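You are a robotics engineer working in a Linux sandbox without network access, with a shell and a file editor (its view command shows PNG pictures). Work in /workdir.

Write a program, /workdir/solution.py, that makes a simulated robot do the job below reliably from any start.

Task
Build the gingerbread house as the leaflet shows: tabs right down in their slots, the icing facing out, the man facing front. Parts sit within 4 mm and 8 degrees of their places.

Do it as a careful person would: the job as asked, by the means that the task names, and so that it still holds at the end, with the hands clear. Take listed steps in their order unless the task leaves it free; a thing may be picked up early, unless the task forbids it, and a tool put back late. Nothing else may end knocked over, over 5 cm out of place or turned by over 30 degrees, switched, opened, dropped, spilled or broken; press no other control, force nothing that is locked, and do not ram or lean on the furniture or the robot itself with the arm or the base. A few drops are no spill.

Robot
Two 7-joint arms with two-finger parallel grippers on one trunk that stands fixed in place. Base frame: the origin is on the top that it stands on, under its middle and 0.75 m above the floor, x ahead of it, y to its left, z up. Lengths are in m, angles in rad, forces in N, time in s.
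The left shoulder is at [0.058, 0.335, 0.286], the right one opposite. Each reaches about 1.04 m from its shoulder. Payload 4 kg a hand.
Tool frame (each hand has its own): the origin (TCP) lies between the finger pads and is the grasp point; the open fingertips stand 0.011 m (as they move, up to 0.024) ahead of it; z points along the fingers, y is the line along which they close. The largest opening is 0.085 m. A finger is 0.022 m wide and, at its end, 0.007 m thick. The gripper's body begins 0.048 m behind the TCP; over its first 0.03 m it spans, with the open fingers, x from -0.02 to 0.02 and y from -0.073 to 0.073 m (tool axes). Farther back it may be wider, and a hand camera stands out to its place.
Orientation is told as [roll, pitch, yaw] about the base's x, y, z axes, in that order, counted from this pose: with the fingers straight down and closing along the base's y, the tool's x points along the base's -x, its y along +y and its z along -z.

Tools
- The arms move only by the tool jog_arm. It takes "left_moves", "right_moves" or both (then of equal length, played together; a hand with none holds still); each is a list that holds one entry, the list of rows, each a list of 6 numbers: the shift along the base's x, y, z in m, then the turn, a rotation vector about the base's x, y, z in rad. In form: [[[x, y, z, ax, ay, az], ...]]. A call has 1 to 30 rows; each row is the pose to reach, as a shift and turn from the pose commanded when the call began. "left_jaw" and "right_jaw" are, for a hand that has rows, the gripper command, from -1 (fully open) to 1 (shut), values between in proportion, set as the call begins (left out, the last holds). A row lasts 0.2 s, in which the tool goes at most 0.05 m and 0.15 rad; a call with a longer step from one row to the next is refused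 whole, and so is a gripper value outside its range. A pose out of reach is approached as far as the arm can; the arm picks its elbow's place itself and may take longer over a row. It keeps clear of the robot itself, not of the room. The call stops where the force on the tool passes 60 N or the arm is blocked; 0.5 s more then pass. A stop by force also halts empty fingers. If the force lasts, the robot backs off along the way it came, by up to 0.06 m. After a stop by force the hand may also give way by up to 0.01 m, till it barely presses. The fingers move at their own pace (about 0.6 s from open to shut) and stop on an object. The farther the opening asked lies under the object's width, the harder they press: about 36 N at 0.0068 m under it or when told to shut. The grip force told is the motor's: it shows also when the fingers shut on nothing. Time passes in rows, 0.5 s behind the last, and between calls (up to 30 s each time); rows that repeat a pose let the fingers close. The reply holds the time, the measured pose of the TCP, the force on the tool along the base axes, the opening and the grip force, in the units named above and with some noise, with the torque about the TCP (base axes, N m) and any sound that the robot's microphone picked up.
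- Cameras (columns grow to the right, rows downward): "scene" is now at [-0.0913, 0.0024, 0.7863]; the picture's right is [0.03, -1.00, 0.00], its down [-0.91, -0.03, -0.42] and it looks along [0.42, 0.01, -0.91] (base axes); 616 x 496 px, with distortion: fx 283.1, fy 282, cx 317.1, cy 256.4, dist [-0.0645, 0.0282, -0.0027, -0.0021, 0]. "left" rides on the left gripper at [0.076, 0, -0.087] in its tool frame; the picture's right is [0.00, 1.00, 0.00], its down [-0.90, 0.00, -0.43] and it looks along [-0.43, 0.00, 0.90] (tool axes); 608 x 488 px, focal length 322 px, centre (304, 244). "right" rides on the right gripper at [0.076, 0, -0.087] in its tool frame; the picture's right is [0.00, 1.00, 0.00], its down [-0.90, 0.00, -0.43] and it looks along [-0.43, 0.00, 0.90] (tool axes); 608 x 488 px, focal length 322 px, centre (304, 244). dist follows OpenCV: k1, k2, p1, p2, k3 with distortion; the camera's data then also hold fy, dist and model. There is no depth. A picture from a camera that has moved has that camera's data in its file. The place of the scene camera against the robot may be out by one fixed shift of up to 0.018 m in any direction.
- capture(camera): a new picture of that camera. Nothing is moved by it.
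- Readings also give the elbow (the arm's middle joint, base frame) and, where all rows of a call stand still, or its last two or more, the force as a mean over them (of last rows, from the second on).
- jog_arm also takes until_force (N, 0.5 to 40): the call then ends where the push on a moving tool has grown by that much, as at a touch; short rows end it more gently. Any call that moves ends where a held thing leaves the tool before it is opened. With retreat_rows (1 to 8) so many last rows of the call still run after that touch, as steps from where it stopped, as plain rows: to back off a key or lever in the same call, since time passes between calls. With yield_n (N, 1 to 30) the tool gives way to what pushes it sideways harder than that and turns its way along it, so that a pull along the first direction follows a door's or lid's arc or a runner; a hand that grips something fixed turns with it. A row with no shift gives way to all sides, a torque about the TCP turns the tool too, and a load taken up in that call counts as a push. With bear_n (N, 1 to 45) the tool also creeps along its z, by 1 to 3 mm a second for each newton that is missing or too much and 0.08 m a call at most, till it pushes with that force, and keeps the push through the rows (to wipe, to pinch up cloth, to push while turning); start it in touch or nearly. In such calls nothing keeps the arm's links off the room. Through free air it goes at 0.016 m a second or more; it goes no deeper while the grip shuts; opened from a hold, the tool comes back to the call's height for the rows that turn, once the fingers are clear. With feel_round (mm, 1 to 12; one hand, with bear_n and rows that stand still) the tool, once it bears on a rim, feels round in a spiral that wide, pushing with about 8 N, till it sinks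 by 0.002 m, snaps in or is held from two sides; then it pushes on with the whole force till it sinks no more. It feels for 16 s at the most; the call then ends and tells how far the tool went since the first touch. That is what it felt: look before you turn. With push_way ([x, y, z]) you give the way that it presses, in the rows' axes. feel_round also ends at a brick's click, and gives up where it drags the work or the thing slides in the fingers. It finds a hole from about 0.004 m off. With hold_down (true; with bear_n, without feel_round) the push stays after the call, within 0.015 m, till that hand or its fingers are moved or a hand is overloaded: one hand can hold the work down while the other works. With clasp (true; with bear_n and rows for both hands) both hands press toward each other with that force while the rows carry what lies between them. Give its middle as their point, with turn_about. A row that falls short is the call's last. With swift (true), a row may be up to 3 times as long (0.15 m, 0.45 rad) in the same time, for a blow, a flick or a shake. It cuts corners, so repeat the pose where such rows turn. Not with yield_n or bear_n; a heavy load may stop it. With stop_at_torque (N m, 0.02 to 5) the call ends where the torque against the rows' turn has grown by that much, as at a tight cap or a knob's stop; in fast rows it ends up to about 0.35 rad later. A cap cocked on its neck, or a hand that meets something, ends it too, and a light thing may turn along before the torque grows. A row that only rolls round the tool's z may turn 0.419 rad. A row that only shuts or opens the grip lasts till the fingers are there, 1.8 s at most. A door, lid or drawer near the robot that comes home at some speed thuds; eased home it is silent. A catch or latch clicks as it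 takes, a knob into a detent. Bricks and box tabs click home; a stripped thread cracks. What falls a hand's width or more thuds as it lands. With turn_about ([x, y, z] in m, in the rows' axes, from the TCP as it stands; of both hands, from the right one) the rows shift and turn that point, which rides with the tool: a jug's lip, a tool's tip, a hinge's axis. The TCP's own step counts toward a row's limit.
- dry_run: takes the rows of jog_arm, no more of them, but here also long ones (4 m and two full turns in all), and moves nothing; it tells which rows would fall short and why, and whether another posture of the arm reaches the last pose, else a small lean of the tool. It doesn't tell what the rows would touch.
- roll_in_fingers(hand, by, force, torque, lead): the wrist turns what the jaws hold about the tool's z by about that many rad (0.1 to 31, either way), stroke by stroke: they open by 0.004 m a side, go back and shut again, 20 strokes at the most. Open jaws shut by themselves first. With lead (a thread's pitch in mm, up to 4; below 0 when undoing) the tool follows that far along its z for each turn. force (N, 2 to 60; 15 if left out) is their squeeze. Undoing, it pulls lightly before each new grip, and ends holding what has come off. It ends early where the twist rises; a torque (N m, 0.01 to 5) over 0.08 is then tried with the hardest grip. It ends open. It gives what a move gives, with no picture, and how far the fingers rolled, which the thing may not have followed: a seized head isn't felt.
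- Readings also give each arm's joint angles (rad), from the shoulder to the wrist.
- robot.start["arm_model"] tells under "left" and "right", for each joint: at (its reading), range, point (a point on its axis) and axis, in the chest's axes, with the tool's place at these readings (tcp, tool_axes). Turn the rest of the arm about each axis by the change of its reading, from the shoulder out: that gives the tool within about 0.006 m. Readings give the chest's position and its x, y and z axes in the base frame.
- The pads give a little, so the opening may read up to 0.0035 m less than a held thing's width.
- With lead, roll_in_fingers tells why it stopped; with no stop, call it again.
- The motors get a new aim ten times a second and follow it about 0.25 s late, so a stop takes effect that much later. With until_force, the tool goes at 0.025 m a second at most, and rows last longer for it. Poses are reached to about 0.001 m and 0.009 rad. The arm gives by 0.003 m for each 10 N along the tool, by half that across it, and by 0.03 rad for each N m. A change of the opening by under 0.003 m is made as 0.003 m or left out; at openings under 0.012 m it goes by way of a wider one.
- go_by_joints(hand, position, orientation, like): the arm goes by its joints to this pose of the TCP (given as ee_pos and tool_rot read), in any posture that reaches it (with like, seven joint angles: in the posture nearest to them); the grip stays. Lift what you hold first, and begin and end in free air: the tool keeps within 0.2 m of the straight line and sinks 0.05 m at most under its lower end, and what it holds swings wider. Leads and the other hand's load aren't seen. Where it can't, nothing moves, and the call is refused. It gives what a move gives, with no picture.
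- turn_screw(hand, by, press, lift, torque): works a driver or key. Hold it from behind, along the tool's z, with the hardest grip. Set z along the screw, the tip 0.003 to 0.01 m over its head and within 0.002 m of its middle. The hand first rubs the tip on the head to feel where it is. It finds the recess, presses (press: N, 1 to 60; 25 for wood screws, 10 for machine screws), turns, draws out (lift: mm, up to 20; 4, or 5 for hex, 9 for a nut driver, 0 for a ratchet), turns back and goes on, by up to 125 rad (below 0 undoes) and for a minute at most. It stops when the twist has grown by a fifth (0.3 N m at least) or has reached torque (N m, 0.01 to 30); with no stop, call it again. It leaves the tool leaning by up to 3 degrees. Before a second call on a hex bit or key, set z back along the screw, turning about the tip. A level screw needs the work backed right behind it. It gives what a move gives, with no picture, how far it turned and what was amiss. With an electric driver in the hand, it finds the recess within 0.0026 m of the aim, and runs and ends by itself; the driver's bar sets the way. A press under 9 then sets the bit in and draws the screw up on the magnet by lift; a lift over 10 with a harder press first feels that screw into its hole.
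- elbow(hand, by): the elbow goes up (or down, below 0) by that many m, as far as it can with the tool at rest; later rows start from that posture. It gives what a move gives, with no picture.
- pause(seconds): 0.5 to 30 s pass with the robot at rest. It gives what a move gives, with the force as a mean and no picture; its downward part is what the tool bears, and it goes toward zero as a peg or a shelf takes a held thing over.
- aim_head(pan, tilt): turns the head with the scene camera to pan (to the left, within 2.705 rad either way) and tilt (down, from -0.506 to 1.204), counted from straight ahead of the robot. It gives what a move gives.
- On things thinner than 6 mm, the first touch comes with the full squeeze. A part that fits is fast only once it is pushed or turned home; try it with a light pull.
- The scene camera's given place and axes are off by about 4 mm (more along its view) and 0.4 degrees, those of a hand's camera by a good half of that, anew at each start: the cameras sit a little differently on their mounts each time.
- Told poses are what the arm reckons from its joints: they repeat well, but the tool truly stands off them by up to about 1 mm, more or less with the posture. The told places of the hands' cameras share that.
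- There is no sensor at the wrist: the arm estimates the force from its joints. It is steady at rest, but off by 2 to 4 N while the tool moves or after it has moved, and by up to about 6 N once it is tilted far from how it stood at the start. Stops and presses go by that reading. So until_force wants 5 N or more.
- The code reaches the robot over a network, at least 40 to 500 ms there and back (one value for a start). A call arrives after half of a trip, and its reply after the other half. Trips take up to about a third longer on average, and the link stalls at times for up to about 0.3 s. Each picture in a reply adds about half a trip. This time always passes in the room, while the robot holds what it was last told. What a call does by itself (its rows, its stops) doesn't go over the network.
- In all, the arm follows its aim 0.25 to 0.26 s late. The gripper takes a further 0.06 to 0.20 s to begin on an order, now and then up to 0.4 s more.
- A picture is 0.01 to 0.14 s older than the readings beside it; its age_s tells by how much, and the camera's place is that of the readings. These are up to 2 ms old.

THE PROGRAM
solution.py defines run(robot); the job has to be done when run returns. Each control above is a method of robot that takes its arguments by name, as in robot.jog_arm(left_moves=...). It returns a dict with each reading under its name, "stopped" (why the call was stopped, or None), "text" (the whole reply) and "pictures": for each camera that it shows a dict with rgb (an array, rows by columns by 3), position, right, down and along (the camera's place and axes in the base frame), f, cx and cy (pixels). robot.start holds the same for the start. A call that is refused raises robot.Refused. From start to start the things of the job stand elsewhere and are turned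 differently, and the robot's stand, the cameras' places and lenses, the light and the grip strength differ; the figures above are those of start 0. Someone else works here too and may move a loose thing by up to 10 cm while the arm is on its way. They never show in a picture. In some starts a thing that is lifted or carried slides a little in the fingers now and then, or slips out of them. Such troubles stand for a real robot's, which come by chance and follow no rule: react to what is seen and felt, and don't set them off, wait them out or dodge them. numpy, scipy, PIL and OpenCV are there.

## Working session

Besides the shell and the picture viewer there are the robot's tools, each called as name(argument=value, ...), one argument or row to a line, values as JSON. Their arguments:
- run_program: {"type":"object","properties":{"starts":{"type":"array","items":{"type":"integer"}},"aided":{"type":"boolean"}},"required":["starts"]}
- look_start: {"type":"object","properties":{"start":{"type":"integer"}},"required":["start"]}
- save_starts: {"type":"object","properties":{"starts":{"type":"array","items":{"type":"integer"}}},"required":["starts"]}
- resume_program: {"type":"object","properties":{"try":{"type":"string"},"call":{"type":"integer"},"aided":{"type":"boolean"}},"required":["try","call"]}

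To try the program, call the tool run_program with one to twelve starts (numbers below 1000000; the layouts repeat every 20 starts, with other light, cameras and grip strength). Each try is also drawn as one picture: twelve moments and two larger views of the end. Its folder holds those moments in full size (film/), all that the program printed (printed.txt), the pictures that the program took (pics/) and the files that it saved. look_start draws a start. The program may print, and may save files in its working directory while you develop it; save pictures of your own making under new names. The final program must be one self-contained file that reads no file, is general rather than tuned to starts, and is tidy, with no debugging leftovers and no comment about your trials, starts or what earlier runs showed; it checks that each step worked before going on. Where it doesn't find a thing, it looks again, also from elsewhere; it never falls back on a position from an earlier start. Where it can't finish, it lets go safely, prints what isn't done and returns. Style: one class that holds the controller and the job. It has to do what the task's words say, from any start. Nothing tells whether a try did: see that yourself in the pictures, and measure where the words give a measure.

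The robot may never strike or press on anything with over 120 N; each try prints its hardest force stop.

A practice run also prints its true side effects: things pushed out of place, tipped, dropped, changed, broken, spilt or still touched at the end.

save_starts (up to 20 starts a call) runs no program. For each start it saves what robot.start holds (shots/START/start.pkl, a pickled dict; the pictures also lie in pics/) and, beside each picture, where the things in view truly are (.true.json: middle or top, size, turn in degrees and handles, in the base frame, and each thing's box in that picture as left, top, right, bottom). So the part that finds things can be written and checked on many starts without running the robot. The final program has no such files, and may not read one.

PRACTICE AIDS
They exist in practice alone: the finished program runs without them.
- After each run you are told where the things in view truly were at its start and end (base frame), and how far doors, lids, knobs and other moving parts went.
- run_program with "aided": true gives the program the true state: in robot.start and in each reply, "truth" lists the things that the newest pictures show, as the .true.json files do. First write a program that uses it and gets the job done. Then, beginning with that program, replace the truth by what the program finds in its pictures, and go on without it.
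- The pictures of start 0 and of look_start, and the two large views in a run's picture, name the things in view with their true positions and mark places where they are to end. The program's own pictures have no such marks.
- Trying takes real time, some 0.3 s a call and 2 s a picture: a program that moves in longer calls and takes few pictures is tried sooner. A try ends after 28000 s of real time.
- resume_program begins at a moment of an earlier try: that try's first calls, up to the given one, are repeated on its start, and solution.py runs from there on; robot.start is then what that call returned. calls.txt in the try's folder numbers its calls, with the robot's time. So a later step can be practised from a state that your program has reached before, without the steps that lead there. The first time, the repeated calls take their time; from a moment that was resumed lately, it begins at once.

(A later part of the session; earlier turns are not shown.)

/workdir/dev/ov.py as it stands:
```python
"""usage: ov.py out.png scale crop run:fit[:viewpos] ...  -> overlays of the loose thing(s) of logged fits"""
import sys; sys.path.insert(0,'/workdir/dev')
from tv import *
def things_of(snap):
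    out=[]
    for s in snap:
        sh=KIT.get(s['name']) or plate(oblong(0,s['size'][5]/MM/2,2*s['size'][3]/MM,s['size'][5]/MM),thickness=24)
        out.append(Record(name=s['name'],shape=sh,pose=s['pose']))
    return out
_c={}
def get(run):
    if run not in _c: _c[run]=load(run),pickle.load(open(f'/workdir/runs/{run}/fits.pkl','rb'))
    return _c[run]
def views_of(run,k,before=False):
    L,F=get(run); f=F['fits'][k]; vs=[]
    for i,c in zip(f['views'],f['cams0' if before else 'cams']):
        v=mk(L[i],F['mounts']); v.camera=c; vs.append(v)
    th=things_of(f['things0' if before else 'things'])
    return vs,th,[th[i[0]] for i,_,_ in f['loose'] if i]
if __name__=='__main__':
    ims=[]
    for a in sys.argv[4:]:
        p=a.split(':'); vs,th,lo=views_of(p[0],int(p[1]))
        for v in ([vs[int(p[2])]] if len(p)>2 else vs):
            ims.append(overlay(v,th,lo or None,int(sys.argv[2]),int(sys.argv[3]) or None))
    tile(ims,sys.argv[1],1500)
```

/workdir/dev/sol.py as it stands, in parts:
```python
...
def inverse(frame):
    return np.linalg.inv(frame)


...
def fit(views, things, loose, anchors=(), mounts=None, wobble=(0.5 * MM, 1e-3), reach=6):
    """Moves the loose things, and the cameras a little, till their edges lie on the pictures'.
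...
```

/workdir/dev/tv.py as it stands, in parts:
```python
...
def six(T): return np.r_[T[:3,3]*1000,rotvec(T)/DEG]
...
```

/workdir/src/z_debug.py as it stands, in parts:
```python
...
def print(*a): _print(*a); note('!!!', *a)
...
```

run_program(
  starts=[111,113,115,117,118,120],
  aided=true,
)

```text
start 111: the program ran to its end; ended at 431 s after 238 calls; force stops 0; side effects: none; picture: runs/012_start111/film.png
truly, at the start (base frame, m): door gable middle [0.263, -0.143, 0.076], turned 45.0 degrees; window gable middle [0.173, -0.053, 0.076], turned 45.0 degrees; gingerbread wall middle [0.581, 0.204, 0.043], turned 45.0 degrees; gingerbread wall middle [0.507, 0.278, 0.043], turned 45.0 degrees; gingerbread fir middle [0.315, -0.251, 0.054], turned 45.0 degrees; gingerbread fir middle [0.704, 0.152, 0.054], turned 45.0 degrees; gingerbread man middle [0.376, -0.192, 0.05], turned 45.0 degrees; gingerbread roof middle [0.121, -0.197, 0.05], turned 135.0 degrees; gingerbread roof middle [0.646, 0.328, 0.05], turned -45.0 degrees; candy stick middle [0.602, -0.018, 0.02], turned 36.0 degrees; lollipop middle [0.643, 0.092, 0.049], turned 45.0 degrees; lollipop middle [0.76, 0.209, 0.049], turned 45.0 degrees; gingerbread leaflet middle [0.216, 0.221, 0.133], turned 45.0 degrees; gingerbread ground middle [0.407, 0.053, 0.019], turned 45.0 degrees; gingerbread work board middle [0.435, 0.032, 0.013], turned 45.0 degrees
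truly, at the end (base frame, m): door gable middle [0.428, 0.032, 0.08], turned 45.0 degrees; window gable middle [0.355, 0.104, 0.08], turned -135.0 degrees; gingerbread wall middle [0.354, 0.031, 0.047], turned -45.0 degrees; gingerbread wall middle [0.428, 0.106, 0.047], turned 135.0 degrees; gingerbread fir middle [0.315, -0.251, 0.054], turned 45.0 degrees; gingerbread fir middle [0.704, 0.152, 0.054], turned 45.0 degrees; gingerbread man middle [0.376, -0.192, 0.05], turned 45.0 degrees; gingerbread roof middle [0.421, 0.099, 0.104], turned 135.0 degrees; gingerbread roof middle [0.361, 0.038, 0.104], turned -45.0 degrees; candy stick middle [0.392, 0.07, 0.14], turned -45.0 degrees; lollipop middle [0.455, 0.146, 0.052], turned 46.0 degrees; gingerbread ground middle [0.406, 0.053, 0.019], turned 45.0 degrees; gingerbread leaflet middle [0.216, 0.221, 0.133], turned 45.0 degrees; gingerbread work board middle [0.435, 0.032, 0.013], turned 45.0 degrees
truly, parts that move: coffee mill crank turns from 0 (shut) to 360 (open) degrees: -0 at the start, -0 to -0 on the way, -0 at the end; spinner lid turns from 0 (shut) to 100 (open) degrees: -0 at the start, -0 to -0 on the way, -0 at the end; spinner basket turns from 0 (shut) to 360 (open) degrees: -0 at the start, -0 to -0 on the way, -0 at the end
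lollipop: 5.7 mm and 5 degrees out of place
lollipop: 5.8 mm and 6 degrees out of place
lollipop: 4.9 mm and 3 degrees out of place
lollipop: 3.8 mm and 4 degrees out of place
lollipop: 5.9 mm and 6 degrees out of place
Not done: lollipop
calls 238 t 430.8 site [406.41  53.12  26.4    0.02   0.01  44.95]

start 113: the program ran to its end; ended at 193 s after 114 calls; force stops 0; side effects: none; picture: runs/012_start113/film.png
truly, at the start (base frame, m): door gable middle [0.263, -0.143, 0.076], turned 45.0 degrees; window gable middle [0.173, -0.053, 0.076], turned 45.0 degrees; gingerbread wall middle [0.581, 0.204, 0.043], turned 45.0 degrees; gingerbread wall middle [0.507, 0.278, 0.043], turned 45.0 degrees; gingerbread fir middle [0.315, -0.251, 0.054], turned 45.0 degrees; gingerbread fir middle [0.704, 0.152, 0.054], turned 45.0 degrees; gingerbread man middle [0.376, -0.192, 0.05], turned 45.0 degrees; gingerbread roof middle [0.121, -0.197, 0.05], turned 135.0 degrees; gingerbread roof middle [0.646, 0.328, 0.05], turned -45.0 degrees; candy stick middle [0.606, 0.003, 0.02], turned 51.0 degrees; lollipop middle [0.645, 0.093, 0.049], turned 45.0 degrees; lollipop middle [0.761, 0.209, 0.049], turned 45.0 degrees; gingerbread leaflet middle [0.23, 0.237, 0.133], turned 45.0 degrees; gingerbread ground middle [0.407, 0.053, 0.019], turned 45.0 degrees; gingerbread work board middle [0.435, 0.032, 0.013], turned 45.0 degrees; spinner lid middle [0.503, 0.649, 0.156], turned to -0.0 degrees (shut 0.0, open 100.0)
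truly, at the end (base frame, m): door gable middle [0.428, 0.032, 0.08], turned 45.0 degrees; window gable middle [0.356, 0.104, 0.08], turned -135.0 degrees; gingerbread wall middle [0.305, -0.062, 0.024], turned 4.0 degrees; gingerbread wall middle [0.507, 0.278, 0.043], turned 45.0 degrees; gingerbread fir middle [0.315, -0.251, 0.054], turned 45.0 degrees; gingerbread fir middle [0.704, 0.152, 0.054], turned 45.0 degrees; gingerbread man middle [0.376, -0.192, 0.05], turned 45.0 degrees; gingerbread roof middle [0.121, -0.197, 0.05], turned 135.0 degrees; gingerbread roof middle [0.646, 0.328, 0.05], turned -45.0 degrees; candy stick middle [0.606, 0.003, 0.02], turned 51.0 degrees; lollipop middle [0.645, 0.093, 0.049], turned 45.0 degrees; gingerbread ground middle [0.407, 0.053, 0.019], turned 45.0 degrees; gingerbread leaflet middle [0.23, 0.237, 0.133], turned 45.0 degrees; gingerbread work board middle [0.435, 0.032, 0.013], turned 45.0 degrees
truly, parts that move: spinner lid turns from 0 (shut) to 100 (open) degrees: -0 at the start, -0 to -0 on the way, -0 at the end; coffee mill crank turns from 0 (shut) to 360 (open) degrees: -0 at the start, -0 to -0 on the way, -0 at the end
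wall: a move through free air did not arrive
wall: it is not in the hand
wall: it does not stay where it was seen
wall: it does not stay where it was seen
wall: it does not stay where it was seen
Not done: wall
calls 114 t 193.3 site [407.33  52.8   26.28  -0.     0.03  44.98]

start 115: the program ran to its end; ended at 445 s after 243 calls; force stops 0; side effects: none; picture: runs/012_start115/film.png
truly, at the start (base frame, m): door gable middle [0.298, -0.107, 0.076], turned 45.0 degrees; window gable middle [0.209, -0.018, 0.076], turned 45.0 degrees; gingerbread wall middle [0.616, 0.239, 0.043], turned 45.0 degrees; gingerbread wall middle [0.542, 0.314, 0.043], turned 45.0 degrees; gingerbread fir middle [0.35, -0.216, 0.054], turned 45.0 degrees; gingerbread fir middle [0.739, 0.187, 0.054], turned 45.0 degrees; gingerbread man middle [0.411, -0.157, 0.05], turned 45.0 degrees; gingerbread roof middle [0.157, -0.162, 0.05], turned 135.0 degrees; gingerbread roof middle [0.681, 0.363, 0.05], turned -45.0 degrees; candy stick middle [0.559, -0.022, 0.02], turned 45.0 degrees; lollipop middle [0.679, 0.127, 0.049], turned 45.0 degrees; lollipop middle [0.796, 0.244, 0.049], turned 45.0 degrees; gingerbread leaflet middle [0.265, 0.272, 0.133], turned 45.0 degrees; gingerbread ground middle [0.442, 0.088, 0.019], turned 45.0 degrees; gingerbread work board middle [0.47, 0.067, 0.013], turned 45.0 degrees
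truly, at the end (base frame, m): door gable middle [0.464, 0.065, 0.08], turned 44.0 degrees; window gable middle [0.393, 0.138, 0.08], turned -136.0 degrees; gingerbread wall middle [0.39, 0.066, 0.047], turned -46.0 degrees; gingerbread wall middle [0.466, 0.139, 0.047], turned 135.0 degrees; gingerbread fir middle [0.35, -0.216, 0.054], turned 45.0 degrees; gingerbread fir middle [0.739, 0.187, 0.054], turned 45.0 degrees; gingerbread man middle [0.411, -0.157, 0.05], turned 45.0 degrees; gingerbread roof middle [0.458, 0.132, 0.104], turned 134.0 degrees; gingerbread roof middle [0.398, 0.072, 0.104], turned -46.0 degrees; candy stick middle [0.427, 0.102, 0.14], turned -46.0 degrees; lollipop middle [0.495, 0.178, 0.052], turned 45.0 degrees; lollipop middle [0.796, 0.244, 0.049], turned 45.0 degrees; gingerbread ground middle [0.443, 0.087, 0.019], turned 44.0 degrees; gingerbread leaflet middle [0.265, 0.272, 0.133], turned 45.0 degrees; gingerbread work board middle [0.47, 0.067, 0.013], turned 45.0 degrees
truly, parts that move: coffee mill crank turns from 0 (shut) to 360 (open) degrees: -0 at the start, -0 to -0 on the way, -0 at the end; spinner lid turns from 0 (shut) to 100 (open) degrees: -0 at the start, -0 to -0 on the way, -0 at the end; spinner basket turns from 0 (shut) to 360 (open) degrees: -0 at the start, -0 to -0 on the way, -0 at the end
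lollipop: 5.5 mm and 5 degrees out of place
lollipop: 5.2 mm and 5 degrees out of place
lollipop: 5.5 mm and 5 degrees out of place
lollipop: 5.6 mm and 4 degrees out of place
lollipop: 5.0 mm and 5 degrees out of place
Not done: lollipop
calls 243 t 444.7 site [442.18  88.02  26.77   0.01  -0.29  44.92]

start 117: the program ran to its end; ended at 403 s after 235 calls; force stops 0; side effects: none; picture: runs/012_start117/film.png
truly, at the start (base frame, m): door gable middle [0.263, -0.143, 0.076], turned 45.0 degrees; window gable middle [0.173, -0.053, 0.076], turned 45.0 degrees; gingerbread wall middle [0.581, 0.204, 0.043], turned 45.0 degrees; gingerbread wall middle [0.507, 0.278, 0.043], turned 45.0 degrees; gingerbread fir middle [0.315, -0.251, 0.054], turned 45.0 degrees; gingerbread fir middle [0.704, 0.152, 0.054], turned 45.0 degrees; gingerbread man middle [0.376, -0.192, 0.05], turned 45.0 degrees; gingerbread roof middle [0.121, -0.197, 0.05], turned 135.0 degrees; gingerbread roof middle [0.646, 0.328, 0.05], turned -45.0 degrees; candy stick middle [0.238, -0.085, 0.02], turned -129.0 degrees; lollipop middle [0.643, 0.092, 0.049], turned 45.0 degrees; lollipop middle [0.76, 0.209, 0.049], turned 45.0 degrees; gingerbread leaflet middle [0.23, 0.237, 0.133], turned 45.0 degrees; gingerbread ground middle [0.407, 0.053, 0.019], turned 45.0 degrees; gingerbread work board middle [0.435, 0.032, 0.013], turned 45.0 degrees; spinner lid middle [0.503, 0.649, 0.156], turned to -0.0 degrees (shut 0.0, open 100.0)
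truly, at the end (base frame, m): door gable middle [0.428, 0.032, 0.08], turned 45.0 degrees; window gable middle [0.355, 0.104, 0.08], turned -135.0 degrees; gingerbread wall middle [0.354, 0.032, 0.047], turned -45.0 degrees; gingerbread wall middle [0.429, 0.106, 0.047], turned 134.0 degrees; gingerbread fir middle [0.315, -0.251, 0.054], turned 45.0 degrees; gingerbread fir middle [0.704, 0.152, 0.054], turned 45.0 degrees; gingerbread man middle [0.376, -0.192, 0.05], turned 45.0 degrees; gingerbread roof middle [0.421, 0.099, 0.104], turned 135.0 degrees; gingerbread roof middle [0.362, 0.037, 0.104], turned -45.0 degrees; candy stick middle [0.391, 0.069, 0.14], turned -45.0 degrees; lollipop middle [0.456, 0.145, 0.052], turned 45.0 degrees; gingerbread ground middle [0.407, 0.053, 0.019], turned 45.0 degrees; gingerbread leaflet middle [0.23, 0.237, 0.133], turned 45.0 degrees; gingerbread work board middle [0.435, 0.032, 0.013], turned 45.0 degrees
truly, parts that move: spinner lid turns from 0 (shut) to 100 (open) degrees: -0 at the start, -0 to -0 on the way, -0 at the end; coffee mill crank turns from 0 (shut) to 360 (open) degrees: -0 at the start, -0 to -0 on the way, -0 at the end; spinner basket turns from 0 (shut) to 360 (open) degrees: -0 at the start, -0 to -0 on the way, -0 at the end
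lollipop: 5.9 mm and 6 degrees out of place
lollipop: 5.4 mm and 6 degrees out of place
lollipop: 5.4 mm and 5 degrees out of place
lollipop: 6.1 mm and 6 degrees out of place
lollipop: 5.5 mm and 6 degrees out of place
Not done: lollipop
calls 235 t 403.0 site [405.49  53.09  26.91   0.05   0.16  44.97]

start 118: the program ran to its end; ended at 485 s after 251 calls; force stops 0; side effects: none; picture: runs/012_start118/film.png
truly, at the start (base frame, m): door gable middle [0.298, -0.107, 0.076], turned 45.0 degrees; window gable middle [0.209, -0.018, 0.076], turned 45.0 degrees; gingerbread wall middle [0.616, 0.239, 0.043], turned 45.0 degrees; gingerbread wall middle [0.542, 0.314, 0.043], turned 45.0 degrees; gingerbread fir middle [0.35, -0.216, 0.054], turned 45.0 degrees; gingerbread fir middle [0.739, 0.187, 0.054], turned 45.0 degrees; gingerbread man middle [0.411, -0.157, 0.05], turned 45.0 degrees; gingerbread roof middle [0.157, -0.162, 0.05], turned 135.0 degrees; gingerbread roof middle [0.681, 0.363, 0.05], turned -45.0 degrees; candy stick middle [0.687, 0.067, 0.02], turned -154.0 degrees; lollipop middle [0.679, 0.127, 0.049], turned 45.0 degrees; lollipop middle [0.796, 0.244, 0.049], turned 45.0 degrees; gingerbread leaflet middle [0.255, 0.267, 0.133], turned 43.0 degrees; gingerbread ground middle [0.442, 0.088, 0.019], turned 45.0 degrees; gingerbread work board middle [0.47, 0.067, 0.013], turned 45.0 degrees; spinner lid middle [0.539, 0.685, 0.156], turned to -0.0 degrees (shut 0.0, open 100.0)
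truly, at the end (base frame, m): door gable middle [0.463, 0.067, 0.08], turned 45.0 degrees; window gable middle [0.391, 0.139, 0.08], turned -135.0 degrees; gingerbread wall middle [0.389, 0.067, 0.047], turned -45.0 degrees; gingerbread wall middle [0.464, 0.141, 0.047], turned 135.0 degrees; gingerbread fir middle [0.35, -0.216, 0.054], turned 45.0 degrees; gingerbread fir middle [0.739, 0.187, 0.054], turned 45.0 degrees; gingerbread man middle [0.411, -0.157, 0.05], turned 45.0 degrees; gingerbread roof middle [0.456, 0.134, 0.104], turned 135.0 degrees; gingerbread roof middle [0.397, 0.073, 0.104], turned -45.0 degrees; candy stick middle [0.427, 0.104, 0.14], turned 135.0 degrees; lollipop middle [0.589, 0.279, 0.021], turned 45.0 degrees; lollipop middle [0.796, 0.244, 0.049], turned 45.0 degrees; gingerbread ground middle [0.442, 0.088, 0.019], turned 45.0 degrees; gingerbread leaflet middle [0.255, 0.267, 0.133], turned 43.0 degrees; gingerbread work board middle [0.47, 0.067, 0.013], turned 45.0 degrees
truly, parts that move: spinner lid turns from 0 (shut) to 100 (open) degrees: -0 at the start, -0 to -0 on the way, -0 at the end; coffee mill crank turns from 0 (shut) to 360 (open) degrees: -0 at the start, -0 to -0 on the way, -0 at the end; spinner basket turns from 0 (shut) to 360 (open) degrees: -0 at the start, -0 to -0 on the way, -0 at the end
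lollipop: 6.1 mm and 7 degrees out of place
lollipop: it is not in its place
lollipop: it does not stay where it was seen
lollipop: it does not stay where it was seen
lollipop: it does not stay where it was seen
Not done: lollipop
calls 251 t 485.2 site [442.35  87.95  27.79  -0.04  -0.03  44.92]

start 120: the program ran to its end; ended at 353 s after 166 calls; force stops 0; side effects: none; picture: runs/012_start120/film.png
truly, at the start (base frame, m): door gable middle [0.263, -0.143, 0.076], turned 45.0 degrees; window gable middle [0.173, -0.053, 0.076], turned 45.0 degrees; gingerbread wall middle [0.581, 0.204, 0.043], turned 45.0 degrees; gingerbread wall middle [0.507, 0.278, 0.043], turned 45.0 degrees; gingerbread fir middle [0.315, -0.251, 0.054], turned 45.0 degrees; gingerbread fir middle [0.704, 0.152, 0.054], turned 45.0 degrees; gingerbread man middle [0.376, -0.192, 0.05], turned 45.0 degrees; gingerbread roof middle [0.121, -0.197, 0.05], turned 135.0 degrees; gingerbread roof middle [0.646, 0.328, 0.05], turned -45.0 degrees; candy stick middle [0.713, 0.113, 0.02], turned 42.0 degrees; lollipop middle [0.643, 0.092, 0.049], turned 45.0 degrees; lollipop middle [0.76, 0.209, 0.049], turned 45.0 degrees; gingerbread leaflet middle [0.235, 0.241, 0.133], turned 45.0 degrees; gingerbread ground middle [0.407, 0.053, 0.019], turned 45.0 degrees; gingerbread work board middle [0.435, 0.032, 0.013], turned 45.0 degrees
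truly, at the end (base frame, m): door gable middle [0.427, 0.032, 0.08], turned 45.0 degrees; window gable middle [0.356, 0.104, 0.08], turned -135.0 degrees; gingerbread wall middle [0.354, 0.032, 0.047], turned -45.0 degrees; gingerbread wall middle [0.429, 0.106, 0.047], turned 135.0 degrees; gingerbread fir middle [0.315, -0.251, 0.054], turned 45.0 degrees; gingerbread fir middle [0.704, 0.152, 0.054], turned 45.0 degrees; gingerbread man middle [0.376, -0.192, 0.05], turned 45.0 degrees; gingerbread roof middle [0.121, -0.196, 0.05], turned 135.0 degrees; gingerbread roof middle [0.646, 0.328, 0.05], turned -45.0 degrees; candy stick middle [0.713, 0.113, 0.02], turned 42.0 degrees; lollipop middle [0.643, 0.092, 0.049], turned 45.0 degrees; gingerbread ground middle [0.407, 0.053, 0.019], turned 45.0 degrees; gingerbread leaflet middle [0.235, 0.241, 0.133], turned 45.0 degrees; gingerbread work board middle [0.435, 0.032, 0.013], turned 45.0 degrees
truly, parts that move: coffee mill crank turns from 0 (shut) to 360 (open) degrees: -0 at the start, -0 to -0 on the way, -0 at the end; spinner lid turns from 0 (shut) to 100 (open) degrees: -0 at the start, -0 to -0 on the way, -0 at the end; spinner basket turns from 0 (shut) to 360 (open) degrees: -0 at the start, -0 to -0 on the way, -0 at the end
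roof: it is not in the hand
roof: it does not stay where it was seen
roof: it does not stay where it was seen
roof: it does not stay where it was seen
roof: it does not stay where it was seen
Not done: roof
calls 166 t 353.2 site [406.13  53.08  27.     0.07   0.11  44.98]
```

```bash
cd /workdir && grep -h GRIP runs/012*/detail.txt | awk '{n=$2; print n, $(NF-5), $(NF-3), $NF}' | sed 's/,//' | awk '{a[$1]=a[$1] " " ($2>1?"["$2"]":"") $3*1000 "/" $4} END{for(k in a) print k, a[k]}'; for r in runs/012*; do echo $r; grep -A1 -h INSPECT $r/detail.txt | grep -v '^--' | grep -v lolli | paste - - | cut -c1-150; done; grep -A42 "===== lollipop" runs/012_start111/detail.txt | cut -c1-190
```

```text
window  7.6/5.6 7.6/3.6 [7]7.6/4.1 7.9/4.1 [5]8.1/2.9 8/1.8
lollipop  9.7/3.8 9.7/3.3 9.7/2.5 10.1/2.0 9.7/2.7 9.9/2.7 9.9/1.3 9.9/1.1 [3]9.7/3.5 10.8/9.1 9.6/3.2 10/2.0 10/2.3 10/1.5 10/0.9 9.5/3.2 10.1/1.5
candy  15.5/6.6 15.5/6.7 16.1/6.9 15.1/3.2
wall  8/2.0 8/1.1 7.9/0.5 8/1.2 8/1.5 7.9/1.3 [5]7.2/3.3 8.1/1.3 [3]8.1/0.6 [3]7.3/2.7 7.5/4.0
roof  6.7/3.8 6.7/5.3 6.9/2.5 6.9/2.9 6.7/2.2 6.7/3.8 6.7/2.1 6.7/2.3 6.7/0.6
door  8/2.9 7.9/1.4 8/2.1 7.9/2.2 [5]8.1/3.2 8/0.9
runs/012_start111
INSPECT window gable 0.6 0.4 m 0.63/290	  TRUTH window gable [-0.43  0.35 -0.68] -135.0 0 [0.016, 0.144]
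INSPECT door gable 0.5 0.4 m 0.75/521	  TRUTH door gable [ 0.36 -2.18 -0.64] 45.0 0 [0.016, 0.144]
INSPECT wall 1.1 1.6 m 0.72/213	  TRUTH gingerbread wall [-1.72 -0.62 -1.01] -45.0 0 [0.016, 0.078]
INSPECT wall 1.1 1.4 m 0.68/176	  TRUTH gingerbread wall [ 2.35 -0.53 -1.01] 135.0 0 [0.016, 0.078]
INSPECT roof 0.9 0.5 m 0.73/391	  TRUTH gingerbread roof [ 1.63 -0.52  1.07] 135.0 40 [0.072, 0.136]
INSPECT roof 1.3 0.1 m 0.75/641	  TRUTH gingerbread roof [-2.41 -0.59  1.07] -45.0 40 [0.072, 0.136]
INSPECT candy stick 1.6 0.2 m 0.38/192	  TRUTH candy stick [ 1.02 -0.54 -0.41] -45.0 10 [0.131, 0.149]
runs/012_start113
INSPECT window gable 0.4 0.6 m 0.55/246	  TRUTH window gable [-0.14  0.51 -0.54] -135.0 0 [0.016, 0.144]
INSPECT door gable 0.7 0.3 m 0.70/483	  TRUTH door gable [-0.1  -1.31 -0.52] 45.0 0 [0.016, 0.144]
runs/012_start115
INSPECT window gable 1.1 0.3 m 0.57/256	  TRUTH window gable [ 0.7   0.85 -0.9 ] -135.0 0 [0.016, 0.144]
INSPECT door gable 0.3 0.6 m 0.71/485	  TRUTH door gable [ 0.15 -1.68 -1.07] 45.0 0 [0.016, 0.144]
INSPECT wall 0.9 0.6 m 0.78/217	  TRUTH gingerbread wall [-1.41  0.63 -1.09] -45.0 0 [0.016, 0.078]
INSPECT wall 1.5 1.2 m 0.67/166	  TRUTH gingerbread wall [ 1.95  0.07 -1.58] 135.0 0 [0.016, 0.078]
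INSPECT roof 1.2 0.4 m 0.72/400	  TRUTH gingerbread roof [2.2  0.67 0.55] 135.0 40 [0.072, 0.136]
INSPECT roof 1.5 0.3 m 0.74/615	  TRUTH gingerbread roof [-1.84 -0.87  0.94] -45.0 40 [0.072, 0.136]
INSPECT candy stick 1.1 0.2 m 0.38/192	  TRUTH candy stick [-0.36 -0.16 -0.73] -45.0 13 [0.13, 0.149]
runs/012_start117
INSPECT window gable 0.7 0.4 m 0.55/253	  TRUTH window gable [ 0.15 -0.2  -1.29] -135.0 0 [0.016, 0.144]
INSPECT door gable 0.7 0.6 m 0.76/521	  TRUTH door gable [ 0.9  -2.73 -1.1 ] 45.0 0 [0.016, 0.144]
INSPECT wall 1.4 1.2 m 0.76/207	  TRUTH gingerbread wall [-0.38 -0.48 -1.67] -45.0 0 [0.016, 0.078]
INSPECT wall 1.8 1.9 m 0.67/163	  TRUTH gingerbread wall [ 2.98 -1.14 -1.43] 134.0 0 [0.016, 0.078]
INSPECT roof 1.1 0.5 m 0.75/402	  TRUTH gingerbread roof [ 2.84 -0.34  0.62] 135.0 40 [0.072, 0.136]
INSPECT roof 2.2 0.2 m 0.77/596	  TRUTH gingerbread roof [-1.91 -2.5   0.43] -45.0 40 [0.072, 0.136]
INSPECT candy stick 0.7 0.1 m 0.40/200	  TRUTH candy stick [ 0.74 -0.29 -0.95] -45.0 13 [0.13, 0.149]
runs/012_start118
INSPECT window gable 0.6 1.0 m 0.55/247	  TRUTH window gable [ 0.4   1.07 -1.97] -135.0 0 [0.016, 0.144]
INSPECT door gable 0.6 0.4 m 0.72/494	  TRUTH door gable [-0.16 -1.46 -2.07] 45.0 0 [0.016, 0.144]
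INSPECT wall 0.8 1.2 m 0.79/236	  TRUTH gingerbread wall [-1.57  0.82 -2.36] -45.0 0 [0.016, 0.078]
INSPECT wall 1.3 0.9 m 0.69/177	  TRUTH gingerbread wall [ 1.79  0.27 -2.38] 135.0 0 [0.016, 0.078]
INSPECT roof 1.2 0.3 m 0.73/366	  TRUTH gingerbread roof [ 2.5  0.2 -0.3] 135.0 40 [0.072, 0.136]
INSPECT roof 1.6 0.2 m 0.71/601	  TRUTH gingerbread roof [-2.24 -0.63 -0.28] -45.0 40 [0.072, 0.136]
INSPECT candy stick 0.6 0.5 m 0.36/179	  TRUTH candy stick [ 0.49  0.11 -1.77] 135.0 13 [0.13, 0.149]
runs/012_start120
INSPECT window gable 0.5 0.5 m 0.71/323	  TRUTH window gable [ 0.46 -0.45 -1.38] -135.0 0 [0.016, 0.144]
INSPECT door gable 0.7 0.5 m 0.78/531	  TRUTH door gable [-0.2  -1.57 -1.2 ] 45.0 0 [0.016, 0.144]
INSPECT wall 1.8 1.8 m 0.83/214	  TRUTH gingerbread wall [-0.8  -0.03 -1.71] -45.0 0 [0.016, 0.078]
INSPECT wall 1.0 1.1 m 0.70/173	  TRUTH gingerbread wall [ 2.56 -0.69 -1.57] 135.0 0 [0.016, 0.078]
===== lollipop call 148
plan lollipop [  0.    0.   76.5   0.    0.  180. ] gaps [37.   24.86]
149 297.2 jog 21  [ 193.8 -141.3  119.4] F [1.3, -1.3, 1.9] w 0.0199 0.0  jL [ 0.6  0.9  0.6  1.  -0.5  1.4 -1. ] jR [-0.1  0.6  0.4  1.2 -0.2  1.4 -0.5]
  fit 110 [70] lollipop m 0.66/33 moved [ 1.54  0.88 -0.01 -0.07  0.11 -1.93] at [ 195.   -139.93  -12.06    0.26    0.25    0.99]
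  fit 111 [70] lollipop m 0.62/31 moved [ 1.65  0.86 -0.01 -0.07  0.12 -1.94] at [ 195.12 -139.95  -12.07    0.26    0.26    0.98]
plan lollipop [  0.    0.   76.5   0.    0.  180. ] gaps [37.   24.86]
151 301.0 jog 8 U [ 195.3 -140.6   64.1] F [-0.4, -0.3, -0.5] w 0.0199 0.1 
152 302.5 jog 2  [ 195.3 -140.7   64.6] F [-0.2, -0.7, 0.1] w 0.0097 3.8 
GRIP lollipop 1 {'left': 0.0097, 'right': 0.0853} 3.8
153 303.9 jog 3  [ 195.1 -140.2   84.4] F [-0.2, -0.7, 0.4] w 0.0097 3.8 
154 308.1 jog 13  [104.   30.   85.5] F [-0.7, 0.1, 1.0] w 0.0097 4.2  jL [ 0.8  0.6  0.6  1.8 -0.4  0.8 -0.8] jR [ 0.3  0.9  0.2  1.  -0.8  1.6 -1.3]
  cams 112 g 0.85 [ 0.15  0.14 -0.23 -0.   -0.01 -0.04] [ 0.04  0.25  0.4  -0.    0.01  0.  ]
  fit 113 [71, 72] lollipop m 0.50/70 moved [ 1.14 -0.11  0.14 -0.08  0.51  0.  ] off [ 1.5  -0.1  18.24  0.01  0.76 -0.02]
  fit 114 [71, 72] lollipop m 0.49/68 moved [ 1.11 -0.11  0.13 -0.08  0.56  0.  ] off [ 1.47 -0.11 18.22  0.01  0.81 -0.02]
  fit 115 [71, 72] lollipop m 0.60/69 moved [ 0.45 -0.02  0.67 -0.05 -1.46 -0.  ] off [ 0.69 -0.03 27.08  0.05  4.8  -0.02]
  fit 116 [71, 72] lollipop m 0.60/69 moved [ 0.44 -0.03  0.76 -0.04 -1.45 -0.  ] off [ 0.7  -0.04 27.17  0.05  4.8  -0.02]
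157 311.7 jog 7 U [101.8  29.8  67.4] F [-0.3, -0.3, 1.4] w 0.0097 4.7 
  cams 117 g 0.84 [ 0.15 -0.11 -0.25 -0.   -0.01 -0.01] [ 0.01  0.23  0.16 -0.01  0.01 -0.  ]
  fit 118 [73, 74] lollipop m 0.41/46 moved [-0.11  0.07 -0.11  0.02  0.67  0.  ] off [ 0.33 -0.01  0.07  0.02  0.58 -0.04]
  fit 119 [73, 74] lollipop m 0.54/66 moved [-0.31 -0.04  0.8  -0.04 -0.3   0.  ] off [ 0.13 -0.12  0.98 -0.04 -0.39 -0.04]
  fit 120 [73, 74] lollipop m 0.36/53 moved [ 1.82  0.07 -0.13  0.02 -2.24 -0.  ] off [ 22.24  -0.02  -0.34   0.02 -24.33  -0.08]
  fit 121 [73, 74] lollipop m 0.27/43 moved [-1.27  0.14 -0.1   0.04  1.74 -0.  ] off [ 19.37   0.06  -1.48   0.04 -20.35  -0.07]
160 314.4 jog 1  [101.4  29.9  67.1] F [-0.4, -0.8, 0.2] w 0.0244 0.1 
161 316.4 jog 5  [101.1  29.8 126.8] F [-1.4, -0.5, 0.5] w 0.0244 0.2 
  fit 122 [75, 76] lollipop m 0.38/70 moved [ 0.05 -0.12  1.17  1.31 -0.92  0.59] off [ 0.05 -0.12  1.17  1.31 -0.92  0.59]
  fit 123 [75, 76] lollipop m 0.54/108 moved [ 0.24 -0.16 -1.31  1.36 -5.25 -0.37] off [ 0.24 -0.16 -1.31  1.36 -5.25 -0.37]
INSPECT lollipop 5.7 5.4 m 0.54/108
  TRUTH lollipop [-2.78 -0.71 -2.31] 45.0 5 [0.014, 0.09]
!!! lollipop: 5.7 mm and 5 degrees out of place
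plan lollipop [  0.    0.   76.5   0.    0.  180. ] gaps [19.2  24.86]
164 321.4 jog 11  [ 91.7  26.9 120.6] F [0.0, -0.7, 0.5] w 0.0204 0.0  jL [ 1.   0.5  0.6  1.8 -0.3  0.9 -1. ] jR [-0.1  0.6  0.4  1.2 -0.2  1.4 -0.5]
  fit 124 [77] lollipop m 0.76/50 moved [-0.26 -0.32 -0.01  0.07 -0.02  0.33] off [-0.02 -0.47 -1.34  1.41 -5.27 -0.03]
  fit 125 [77] lollipop m 0.76/50 moved [-0.26 -0.29 -0.01  0.08 -0.02  0.31] off [-0.03 -0.45 -1.34  1.43 -5.27 -0.05]
plan lollipop [  0.    0.   76.5   0.    0.  180. ] gaps [19.05 24.86]
166 325.1 jog 8 U [96.  27.8 65.2] F [-0.6, -1.5, 0.3] w 0.0204 0.1 
167 326.5 jog 2  [96.3 27.6 65.3] F [-0.5, -1.6, 0.3] w 0.0097 3.3 
GRIP lollipop 1 {'left': 0.0097, 'right': 0.0853} 3.3
168 327.9 jog 3  [95.9 28.3 85.7] F [-0.2, -1.7, -2.4] w 0.0097 2.9 
169 331.7 jog 11  [103.8  30.5  85.1] F [0.4, 0.2, -0.5] w 0.0097 2.9  jL [ 0.8  0.6  0.6  1.8 -0.4  0.8 -0.8] jR [ 0.3  0.9  0.2  1.  -0.8  1.6 -1.3]
  cams 126 g 0.84 [ 0.24  0.05 -0.31  0.   -0.01 -0.04] [-0.14  0.06  0.66  0.02  0.    0.01]
  fit 127 [78, 79] lollipop m 0.59/80 moved [ 0.63 -0.1   1.67 -0.03  1.23 -0.  ] off [ 1.35  0.49 20.07  0.06  1.19  0.1 ]
  fit 128 [78, 79] lollipop m 0.63/82 moved [ 0.53 -0.1   1.06 -0.04  1.51 -0.  ] off [ 1.24  0.49 19.47  0.05  1.47  0.1 ]
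  fit 129 [78, 79] lollipop m 0.50/60 moved [-0.93 -0.07  0.02 -0.05  0.77 -0.  ] off [-0.34  0.52 23.07  0.03  8.73  0.11]
```

```bash
cd /workdir && grep -A22 "===== wall" runs/012_start113/detail.txt | cut -c1-210; grep -A36 "===== roof" runs/012_start120/detail.txt | cut -c1-200
```

```text
===== wall call 52
plan wall [  0.    0.   69.5   0.    0.  180. ] gaps [36.   13.94]
53 112.4 jog 30  [212.8 -17.2 163.3] F [1.4, -1.4, -0.6] w 0.0176 0.1  jL [ 0.3  0.6  0.1  1.4 -0.1  1.2 -0.7] jR [-0.1  0.6  0.3  1.2 -0.2  1.4 -0.6]
54 113.9 jog 4  [231.4 -16.  112.3] F [0.0, 1.3, 0.7] w 0.0176 0.0 
  fit 46 [25] wall m 0.69/99 moved [ 0.16  0.27 -0.03 -0.4  -0.07 -0.55] at [230.06 -14.23 -12.63   0.29   0.38  -0.02]
  fit 47 [25] wall m 0.71/102 moved [ 0.15  0.27 -0.03 -0.39 -0.07 -0.56] at [230.06 -14.23 -12.63   0.3    0.38  -0.02]
plan wall [  0.    0.   69.5   0.    0.  180. ] gaps [36.   13.94]
56 117.1 jog 8 U [231.  -14.5  56.4] F [0.4, -0.2, -0.4] w 0.0176 0.1 
57 118.4 jog 2  [230.9 -14.3  56.2] F [0.6, -0.1, -0.3] w 0.0079 0.5 
GRIP wall 1 {'left': 0.0079, 'right': 0.0853} 0.5
58 119.7 jog 3  [230.3 -14.9  77. ] F [0.4, -0.3, -1.6] w 0.0076 18.6 
59 124.3 jog 16  [-159.7   21.7  144. ] F [0.7, 0.1, -1.2] w 0.0076 18.5  jL [ 1.1  0.4  0.1  1.8 -0.   0.9 -1.8] jR [ 0.2  0.7  0.1  1.3 -0.5  1.7 -0.8]
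  cams 48 g 0.75 [ 0.33  0.13 -0.1  -0.01  0.01  0.02] [-0.3   0.04 -0.2   0.   -0.   -0.02]
  fit 49 [26, 27] wall m 0.82/265 moved [-0.03 -0.22 -0.53 -0.37 -0.2  -0.16] at [-160.     21.31   74.75   -0.39    0.     -0.15]
  fit 50 [26, 27] wall m 0.82/267 moved [-0.1  -0.03 -0.6  -0.23 -0.13 -0.09] at [-160.08   21.51   74.67   -0.25    0.06   -0.07]
  fit 51 [26, 27] wall m 0.81/264 moved [ 0.18 -0.22 -0.54 -0.37  1.75 -0.16] at [-159.98   21.32   74.75   -0.39   -0.05   -0.15]
  fit 52 [26, 27] wall m 0.79/257 moved [ 0.08  0.15 -0.64 -0.07  1.84 -0.05] at [-160.08   21.68   74.65   -0.09    0.04   -0.04]
62 126.7 jog 17  [-107.2   21.9  144.6] F [-0.2, -0.7, 0.4] w 0.0079 0.1 stopped in row 5 (left hand): the held thing left the tool; the commanded pose is now the  jL [ 0.9  0.4 -0.1  1.8  0.   0.9 -1.2] jR [ 0
!!! wall: a move through free air did not arrive
63 130.3 jog 11  [-159.2   21.6  144.5] F [0.6, -0.7, -0.9] w 0.0079 0.0  jL [ 1.1  0.4  0.   1.8 -0.   0.9 -1.8] jR [ 0.2  0.7  0.1  1.3 -0.5  1.7 -0.8]
  cams 53 g 0.69 [ 0.39 -0.13 -0.24  0.    0.02 -0.  ] [-0.11  0.13 -0.16 -0.01  0.01 -0.02]
  fit 54 [28, 29] wall m 0.04/13 moved [-0.78 -0.02  1.02  0.01  0.45 -0.02] at [-160.22   21.71   76.42   -0.19    0.45   -0.04]
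  fit 55 [28, 29] wall m 0.05/17 moved [-4.92 -0.08  0.4  -0.03  2.3  -0.02] at [-164.37   21.64   75.79   -0.23    2.3    -0.04]
===== roof call 93
plan roof [ 8.   0.  83.5  0.   0.   0. ] gaps [39.5  20.47]
94 187.6 jog 19  [-378.4   33.7  125.8] F [-0.6, -0.2, -0.2] w 0.0175 0.1  jL [ 1.3  0.7 -0.3  1.5  0.2  1.  -0.8] jR [-0.1  0.6  0.4  1.2 -0.2  1.4 -0.5]
  fit 72 [43] roof m 0.84/89 moved [ 0.23  0.32 -0.04 -0.01  0.22 -0.14] at [-380.23   25.01  -12.67    0.07    0.73   89.94]
  fit 73 [43] roof m 0.85/90 moved [ 0.24  0.33 -0.04 -0.01  0.22 -0.14] at [-380.23   25.02  -12.66    0.08    0.73   89.94]
plan roof [ 8.   0.  83.5  0.   0.   0. ] gaps [39.5  20.47]
96 191.0 jog 8 U [-379.3   32.8   70.4] F [-0.9, -0.3, 0.7] w 0.0175 0.0 
97 192.3 jog 2  [-379.2   32.9   70.5] F [-1.0, -0.3, 0.8] w 0.0067 0.6 
GRIP roof 1 {'left': 0.0067, 'right': 0.0853} 0.6
98 193.7 jog 3  [-379.1   33.5   91.5] F [-0.5, -1.2, -0.5] w 0.0067 0.1 
99 198.8 jog 20  [166.7  22.2 158. ] F [-1.3, -1.4, 0.9] w 0.0067 0.1  jL [-0.1  0.6 -0.6  1.6  0.4  1.1  1.7] jR [ 0.3  0.8  0.1  1.1 -0.9  1.5 -1.3]
  cams 74 g 0.86 [ 0.01 -0.    0.02 -0.   -0.    0.01] [-0.16 -1.18 -0.49  0.06 -0.   -0.01]
  fit 75 [44, 45] roof m 0.04/23 moved [-1.22  0.04  0.93 -0.    0.69  0.08] at [158.3   22.51  75.63   0.19   0.65   0.3 ]
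  fit 76 [44, 45] roof m 0.05/28 moved [-0.18  0.04  2.06 -0.01 -0.21  0.04] at [159.34  22.51  76.76   0.18  -0.25   0.26]
  fit 77 [44, 45] roof m 0.07/39 moved [ 0.46  0.05  0.46  0.02 -0.28 -0.  ] at [171.68  22.55  81.17   0.23 -12.32   0.2 ]
  fit 78 [44, 45] roof m 0.06/35 moved [ 0.28  0.01  0.52  0.01 -0.17 -0.02] at [171.49  22.51  81.18   0.22 -12.21   0.18]
!!! roof: it is not in the hand
102 204.8 jog 20  [   0.5 -100.   199.4] F [-0.5, -0.3, -0.9] w 0.0853 0.0  jL [ 0.6  0.6 -0.2  1.2  0.2  1.3 -0. ] jR [-0.1  0.6  0.4  1.2 -0.2  1.4 -0.5]
  fit 79 [46] roof m 0.53/48 moved [ 1.88  0.56 -0.    0.07  0.2  -0.84] at [142.12 167.44 -12.    -0.31   0.11 179.16]
search roof True 0.16 0.22
plan roof [ 8.   0.  83.5  0.   0.   0. ] gaps [43.67 20.47]
104 209.9 jog 15  [134.5 168.1 126.5] F [-1.2, -0.2, 0.7] w 0.0173 0.1  jL [ 0.3  0.3  0.1  2.1 -0.1  0.8 -0.9] jR [-0.1  0.6  0.4  1.2 -0.2  1.4 -0.5]
  fit 80 [47] roof m 0.19/20 moved [ 0.   -0.59 -0.    0.01 -0.    0.61] at [142.13 168.03 -12.    -0.31   0.13 179.77]
  fit 81 [47] roof m 0.18/19 moved [ 0.   -0.55 -0.    0.01 -0.    0.71] at [142.13 167.99 -12.    -0.31   0.13 179.87]
106 214.2 jog 15  [ -0.2 -99.5 199.5] F [0.1, -0.5, 0.2] w 0.0853 0.1  jL [ 0.6  0.6 -0.3  1.2  0.2  1.3 -0. ] jR [-0.1  0.6  0.4  1.2 -0.2  1.4 -0.5]
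  fit 82 [48] roof m 0.60/53 moved [ 1.57  0.93 -0.01 -0.07  0.23 -0.22] at [142.43 167.07 -12.01  -0.36  -0.12 179.78]
search roof True 0.16 0.22
plan roof [ 8.   0.  83.5  0.   0.   0. ] gaps [43.63 20.47]
108 219.4 jog 15  [134.7 167.3 127. ] F [-0.8, -1.6, 0.4] w 0.0165 0.1  jL [ 0.3  0.3  0.1  2.1 -0.1  0.8 -0.9] jR [-0.1  0.6  0.4  1.2 -0.2  1.4 -0.5]
  fit 83 [49] roof m 0.17/18 moved [-0.   -1.19 -0.    0.02  0.   -0.12] at [142.43 168.27 -12.    -0.36  -0.08 179.65]
  fit 84 [49] roof m 0.18/19 moved [-0.   -1.18 -0.    0.02  0.   -0.16] at [142.43 168.25 -12.    -0.36  -0.08 179.62]
110 223.6 jog 15  [  -1.1 -100.1  199.3] F [-0.4, 0.0, 0.1] w 0.0848 0.0  jL [ 0.6  0.6 -0.3  1.3  0.2  1.3 -0. ] jR [-0.1  0.6  0.4  1.2 -0.2  1.4 -0.5]
  fit 85 [50] roof m 0.44/39 moved [1.26 0.56 0.01 0.65 0.39 0.81] at [ 142.74  167.44  -11.99    0.61   -1.02 -179.18]
search roof True 0.16 0.21
plan roof [ 8.   0.  83.5  0.   0.   0. ] gaps [45.8  20.47]
112 228.8 jog 15  [133.6 169.  126.8] F [0.6, 0.3, -0.1] w 0.0175 0.0  jL [ 0.3  0.3  0.1  2.1 -0.   0.7 -0.9] jR [-0.1  0.6  0.4  1.2 -0.2  1.4 -0.5]
  fit 86 [51] roof m 0.18/19 moved [-0.   -0.87 -0.    0.02  0.   -1.01] at [142.73 168.31 -12.    -0.62   1.05 179.8 ]
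```

```bash
cd /workdir && for r in runs/012*; do grep -B8 -E "GRIP [a-z ]+ [357] " $r/detail.txt | grep -E " jog [12] |GRIP" | awk '/GRIP/{print " <- " $2; next}{printf "%s/%s ", $(NF-1)*1000, $NF}'; done; echo; for r in runs/012*; do awk '/GRIP/{if(line)print line; line=$2 ":"; on=1} on&&/ jog /{for(i=1;i<=NF;i++) if($i=="w"){w=$(i+1)*1000; f=$(i+2)}; if(w>12&&w!~/^1[56]/){on=0} else line=line " " w "/" f} END{print line}' $r/detail.txt | awk '{m=0; for(i=2;i<=NF;i++){split($i,a,"/"); if(a[2]>m)m=a[2]}; if(m>8) print}'; done
cat > dev/t12.py <<'E'
import sys; sys.path.insert(0,'/workdir/dev')
from ov import *
for s in (111,113,115,117,118,120):
    run=f'012_start{s}'; L,F=get(run); zs=[]
    for k in range(6,12):
        vs,th,lo=views_of(run,k); p=lo[0]
        fit(vs,th,[(p,p.pose,np.array([.003,.003,.003,.003,.003,.02]))],wobble=(1e-5,1e-5),reach=4); zs.append(six(inverse(F['site'])@p.pose)[2])
    print(s,F['site'][2,3]*1000,np.array(zs))
E
python3 dev/t12.py; grep -h -B2 INSPECT runs/012*/detail.txt | grep "  fit" | grep -v "lolli\|roof\|candy" | sed 's/.*\] \(.*\) m .*off/\1/' | tr -d '[]' | awk '{n=NF; printf "%s:%s ", $1, $(n-3)}'
```

```text
7.1/17.9 11.6/0.1 8/0.1 12/0.2 8/0.1 12/0.0 7.6/4.1  <- window
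9.9/0.4 14/0.1 9.7/3.5  <- lollipop
6.7/23.7 12/0.1 7.9/0.0 12/0.0 7.2/3.3  <- wall
7.6/16.7 12/0.1 8.1/0.1 12/0.1 8.1/2.9  <- window
7.6/16.6 12/0.1 8.1/0.1 12/0.0 8.1/3.2  <- door
7.6/16.5 11.5/0.0 8.1/0.6  <- wall
6.7/22.0 12/0.1 7.3/2.7  <- wall

lollipop: 9.2/18.3 9.2/18.1 9.2/17.9 9.2/17.9 9.2/18.0 9.2/18.1
wall: 7.6/18.6 7.6/18.5 7.9/0.1 7.9/0.0
wall: 8/0.5 8/0.8 8/0.6 7.6/17.7
111 26.39959355884369 [-12.17 -11.99 -12.15 -12.3  -13.01 -13.07]
113 26.279102263383717 [-12.47 -12.07 -12.66 -12.56 -12.95 -12.85]
115 26.773042962334195 [-11.98 -11.56 -12.33 -13.14 -13.48 -13.3 ]
117 26.91052391868266 [-12.33 -12.2  -12.92 -13.04 -13.   -13.02]
118 27.789348632774633 [-12.46 -12.17 -12.08 -12.7  -12.87 -12.72]
120 27.000235409050408 [-12.75 -12.59 -12.96 -13.12 -13.08 -12.98]
window:0.53 window:0.51 door:0.45 door:0.45 wall:-0.91 wall:-1. wall:-0.99 wall:-1.06 window:0.35 window:0.35 door:0.33 door:0.34 window:0.88 window:0.83 door:0.32 door:0.3 wall:-0.72 wall:-0.72 wall:-1.2 wall:-1.18 window:0.5 window:0.5 door:0.58 door:0.58 wall:-1.11 wall:-1.03 wall:-1.52 wall:-1.47 window:0.45 window:0.45 door:0.4 door:0.4 wall:-0.65 wall:-0.64 wall:-1.15 wall:-1.12 window:0.36 window:0.38 door:0.42 door:0.43 wall:-1.19 wall:-1.41 wall:-0.87 wall:-0.81 
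```

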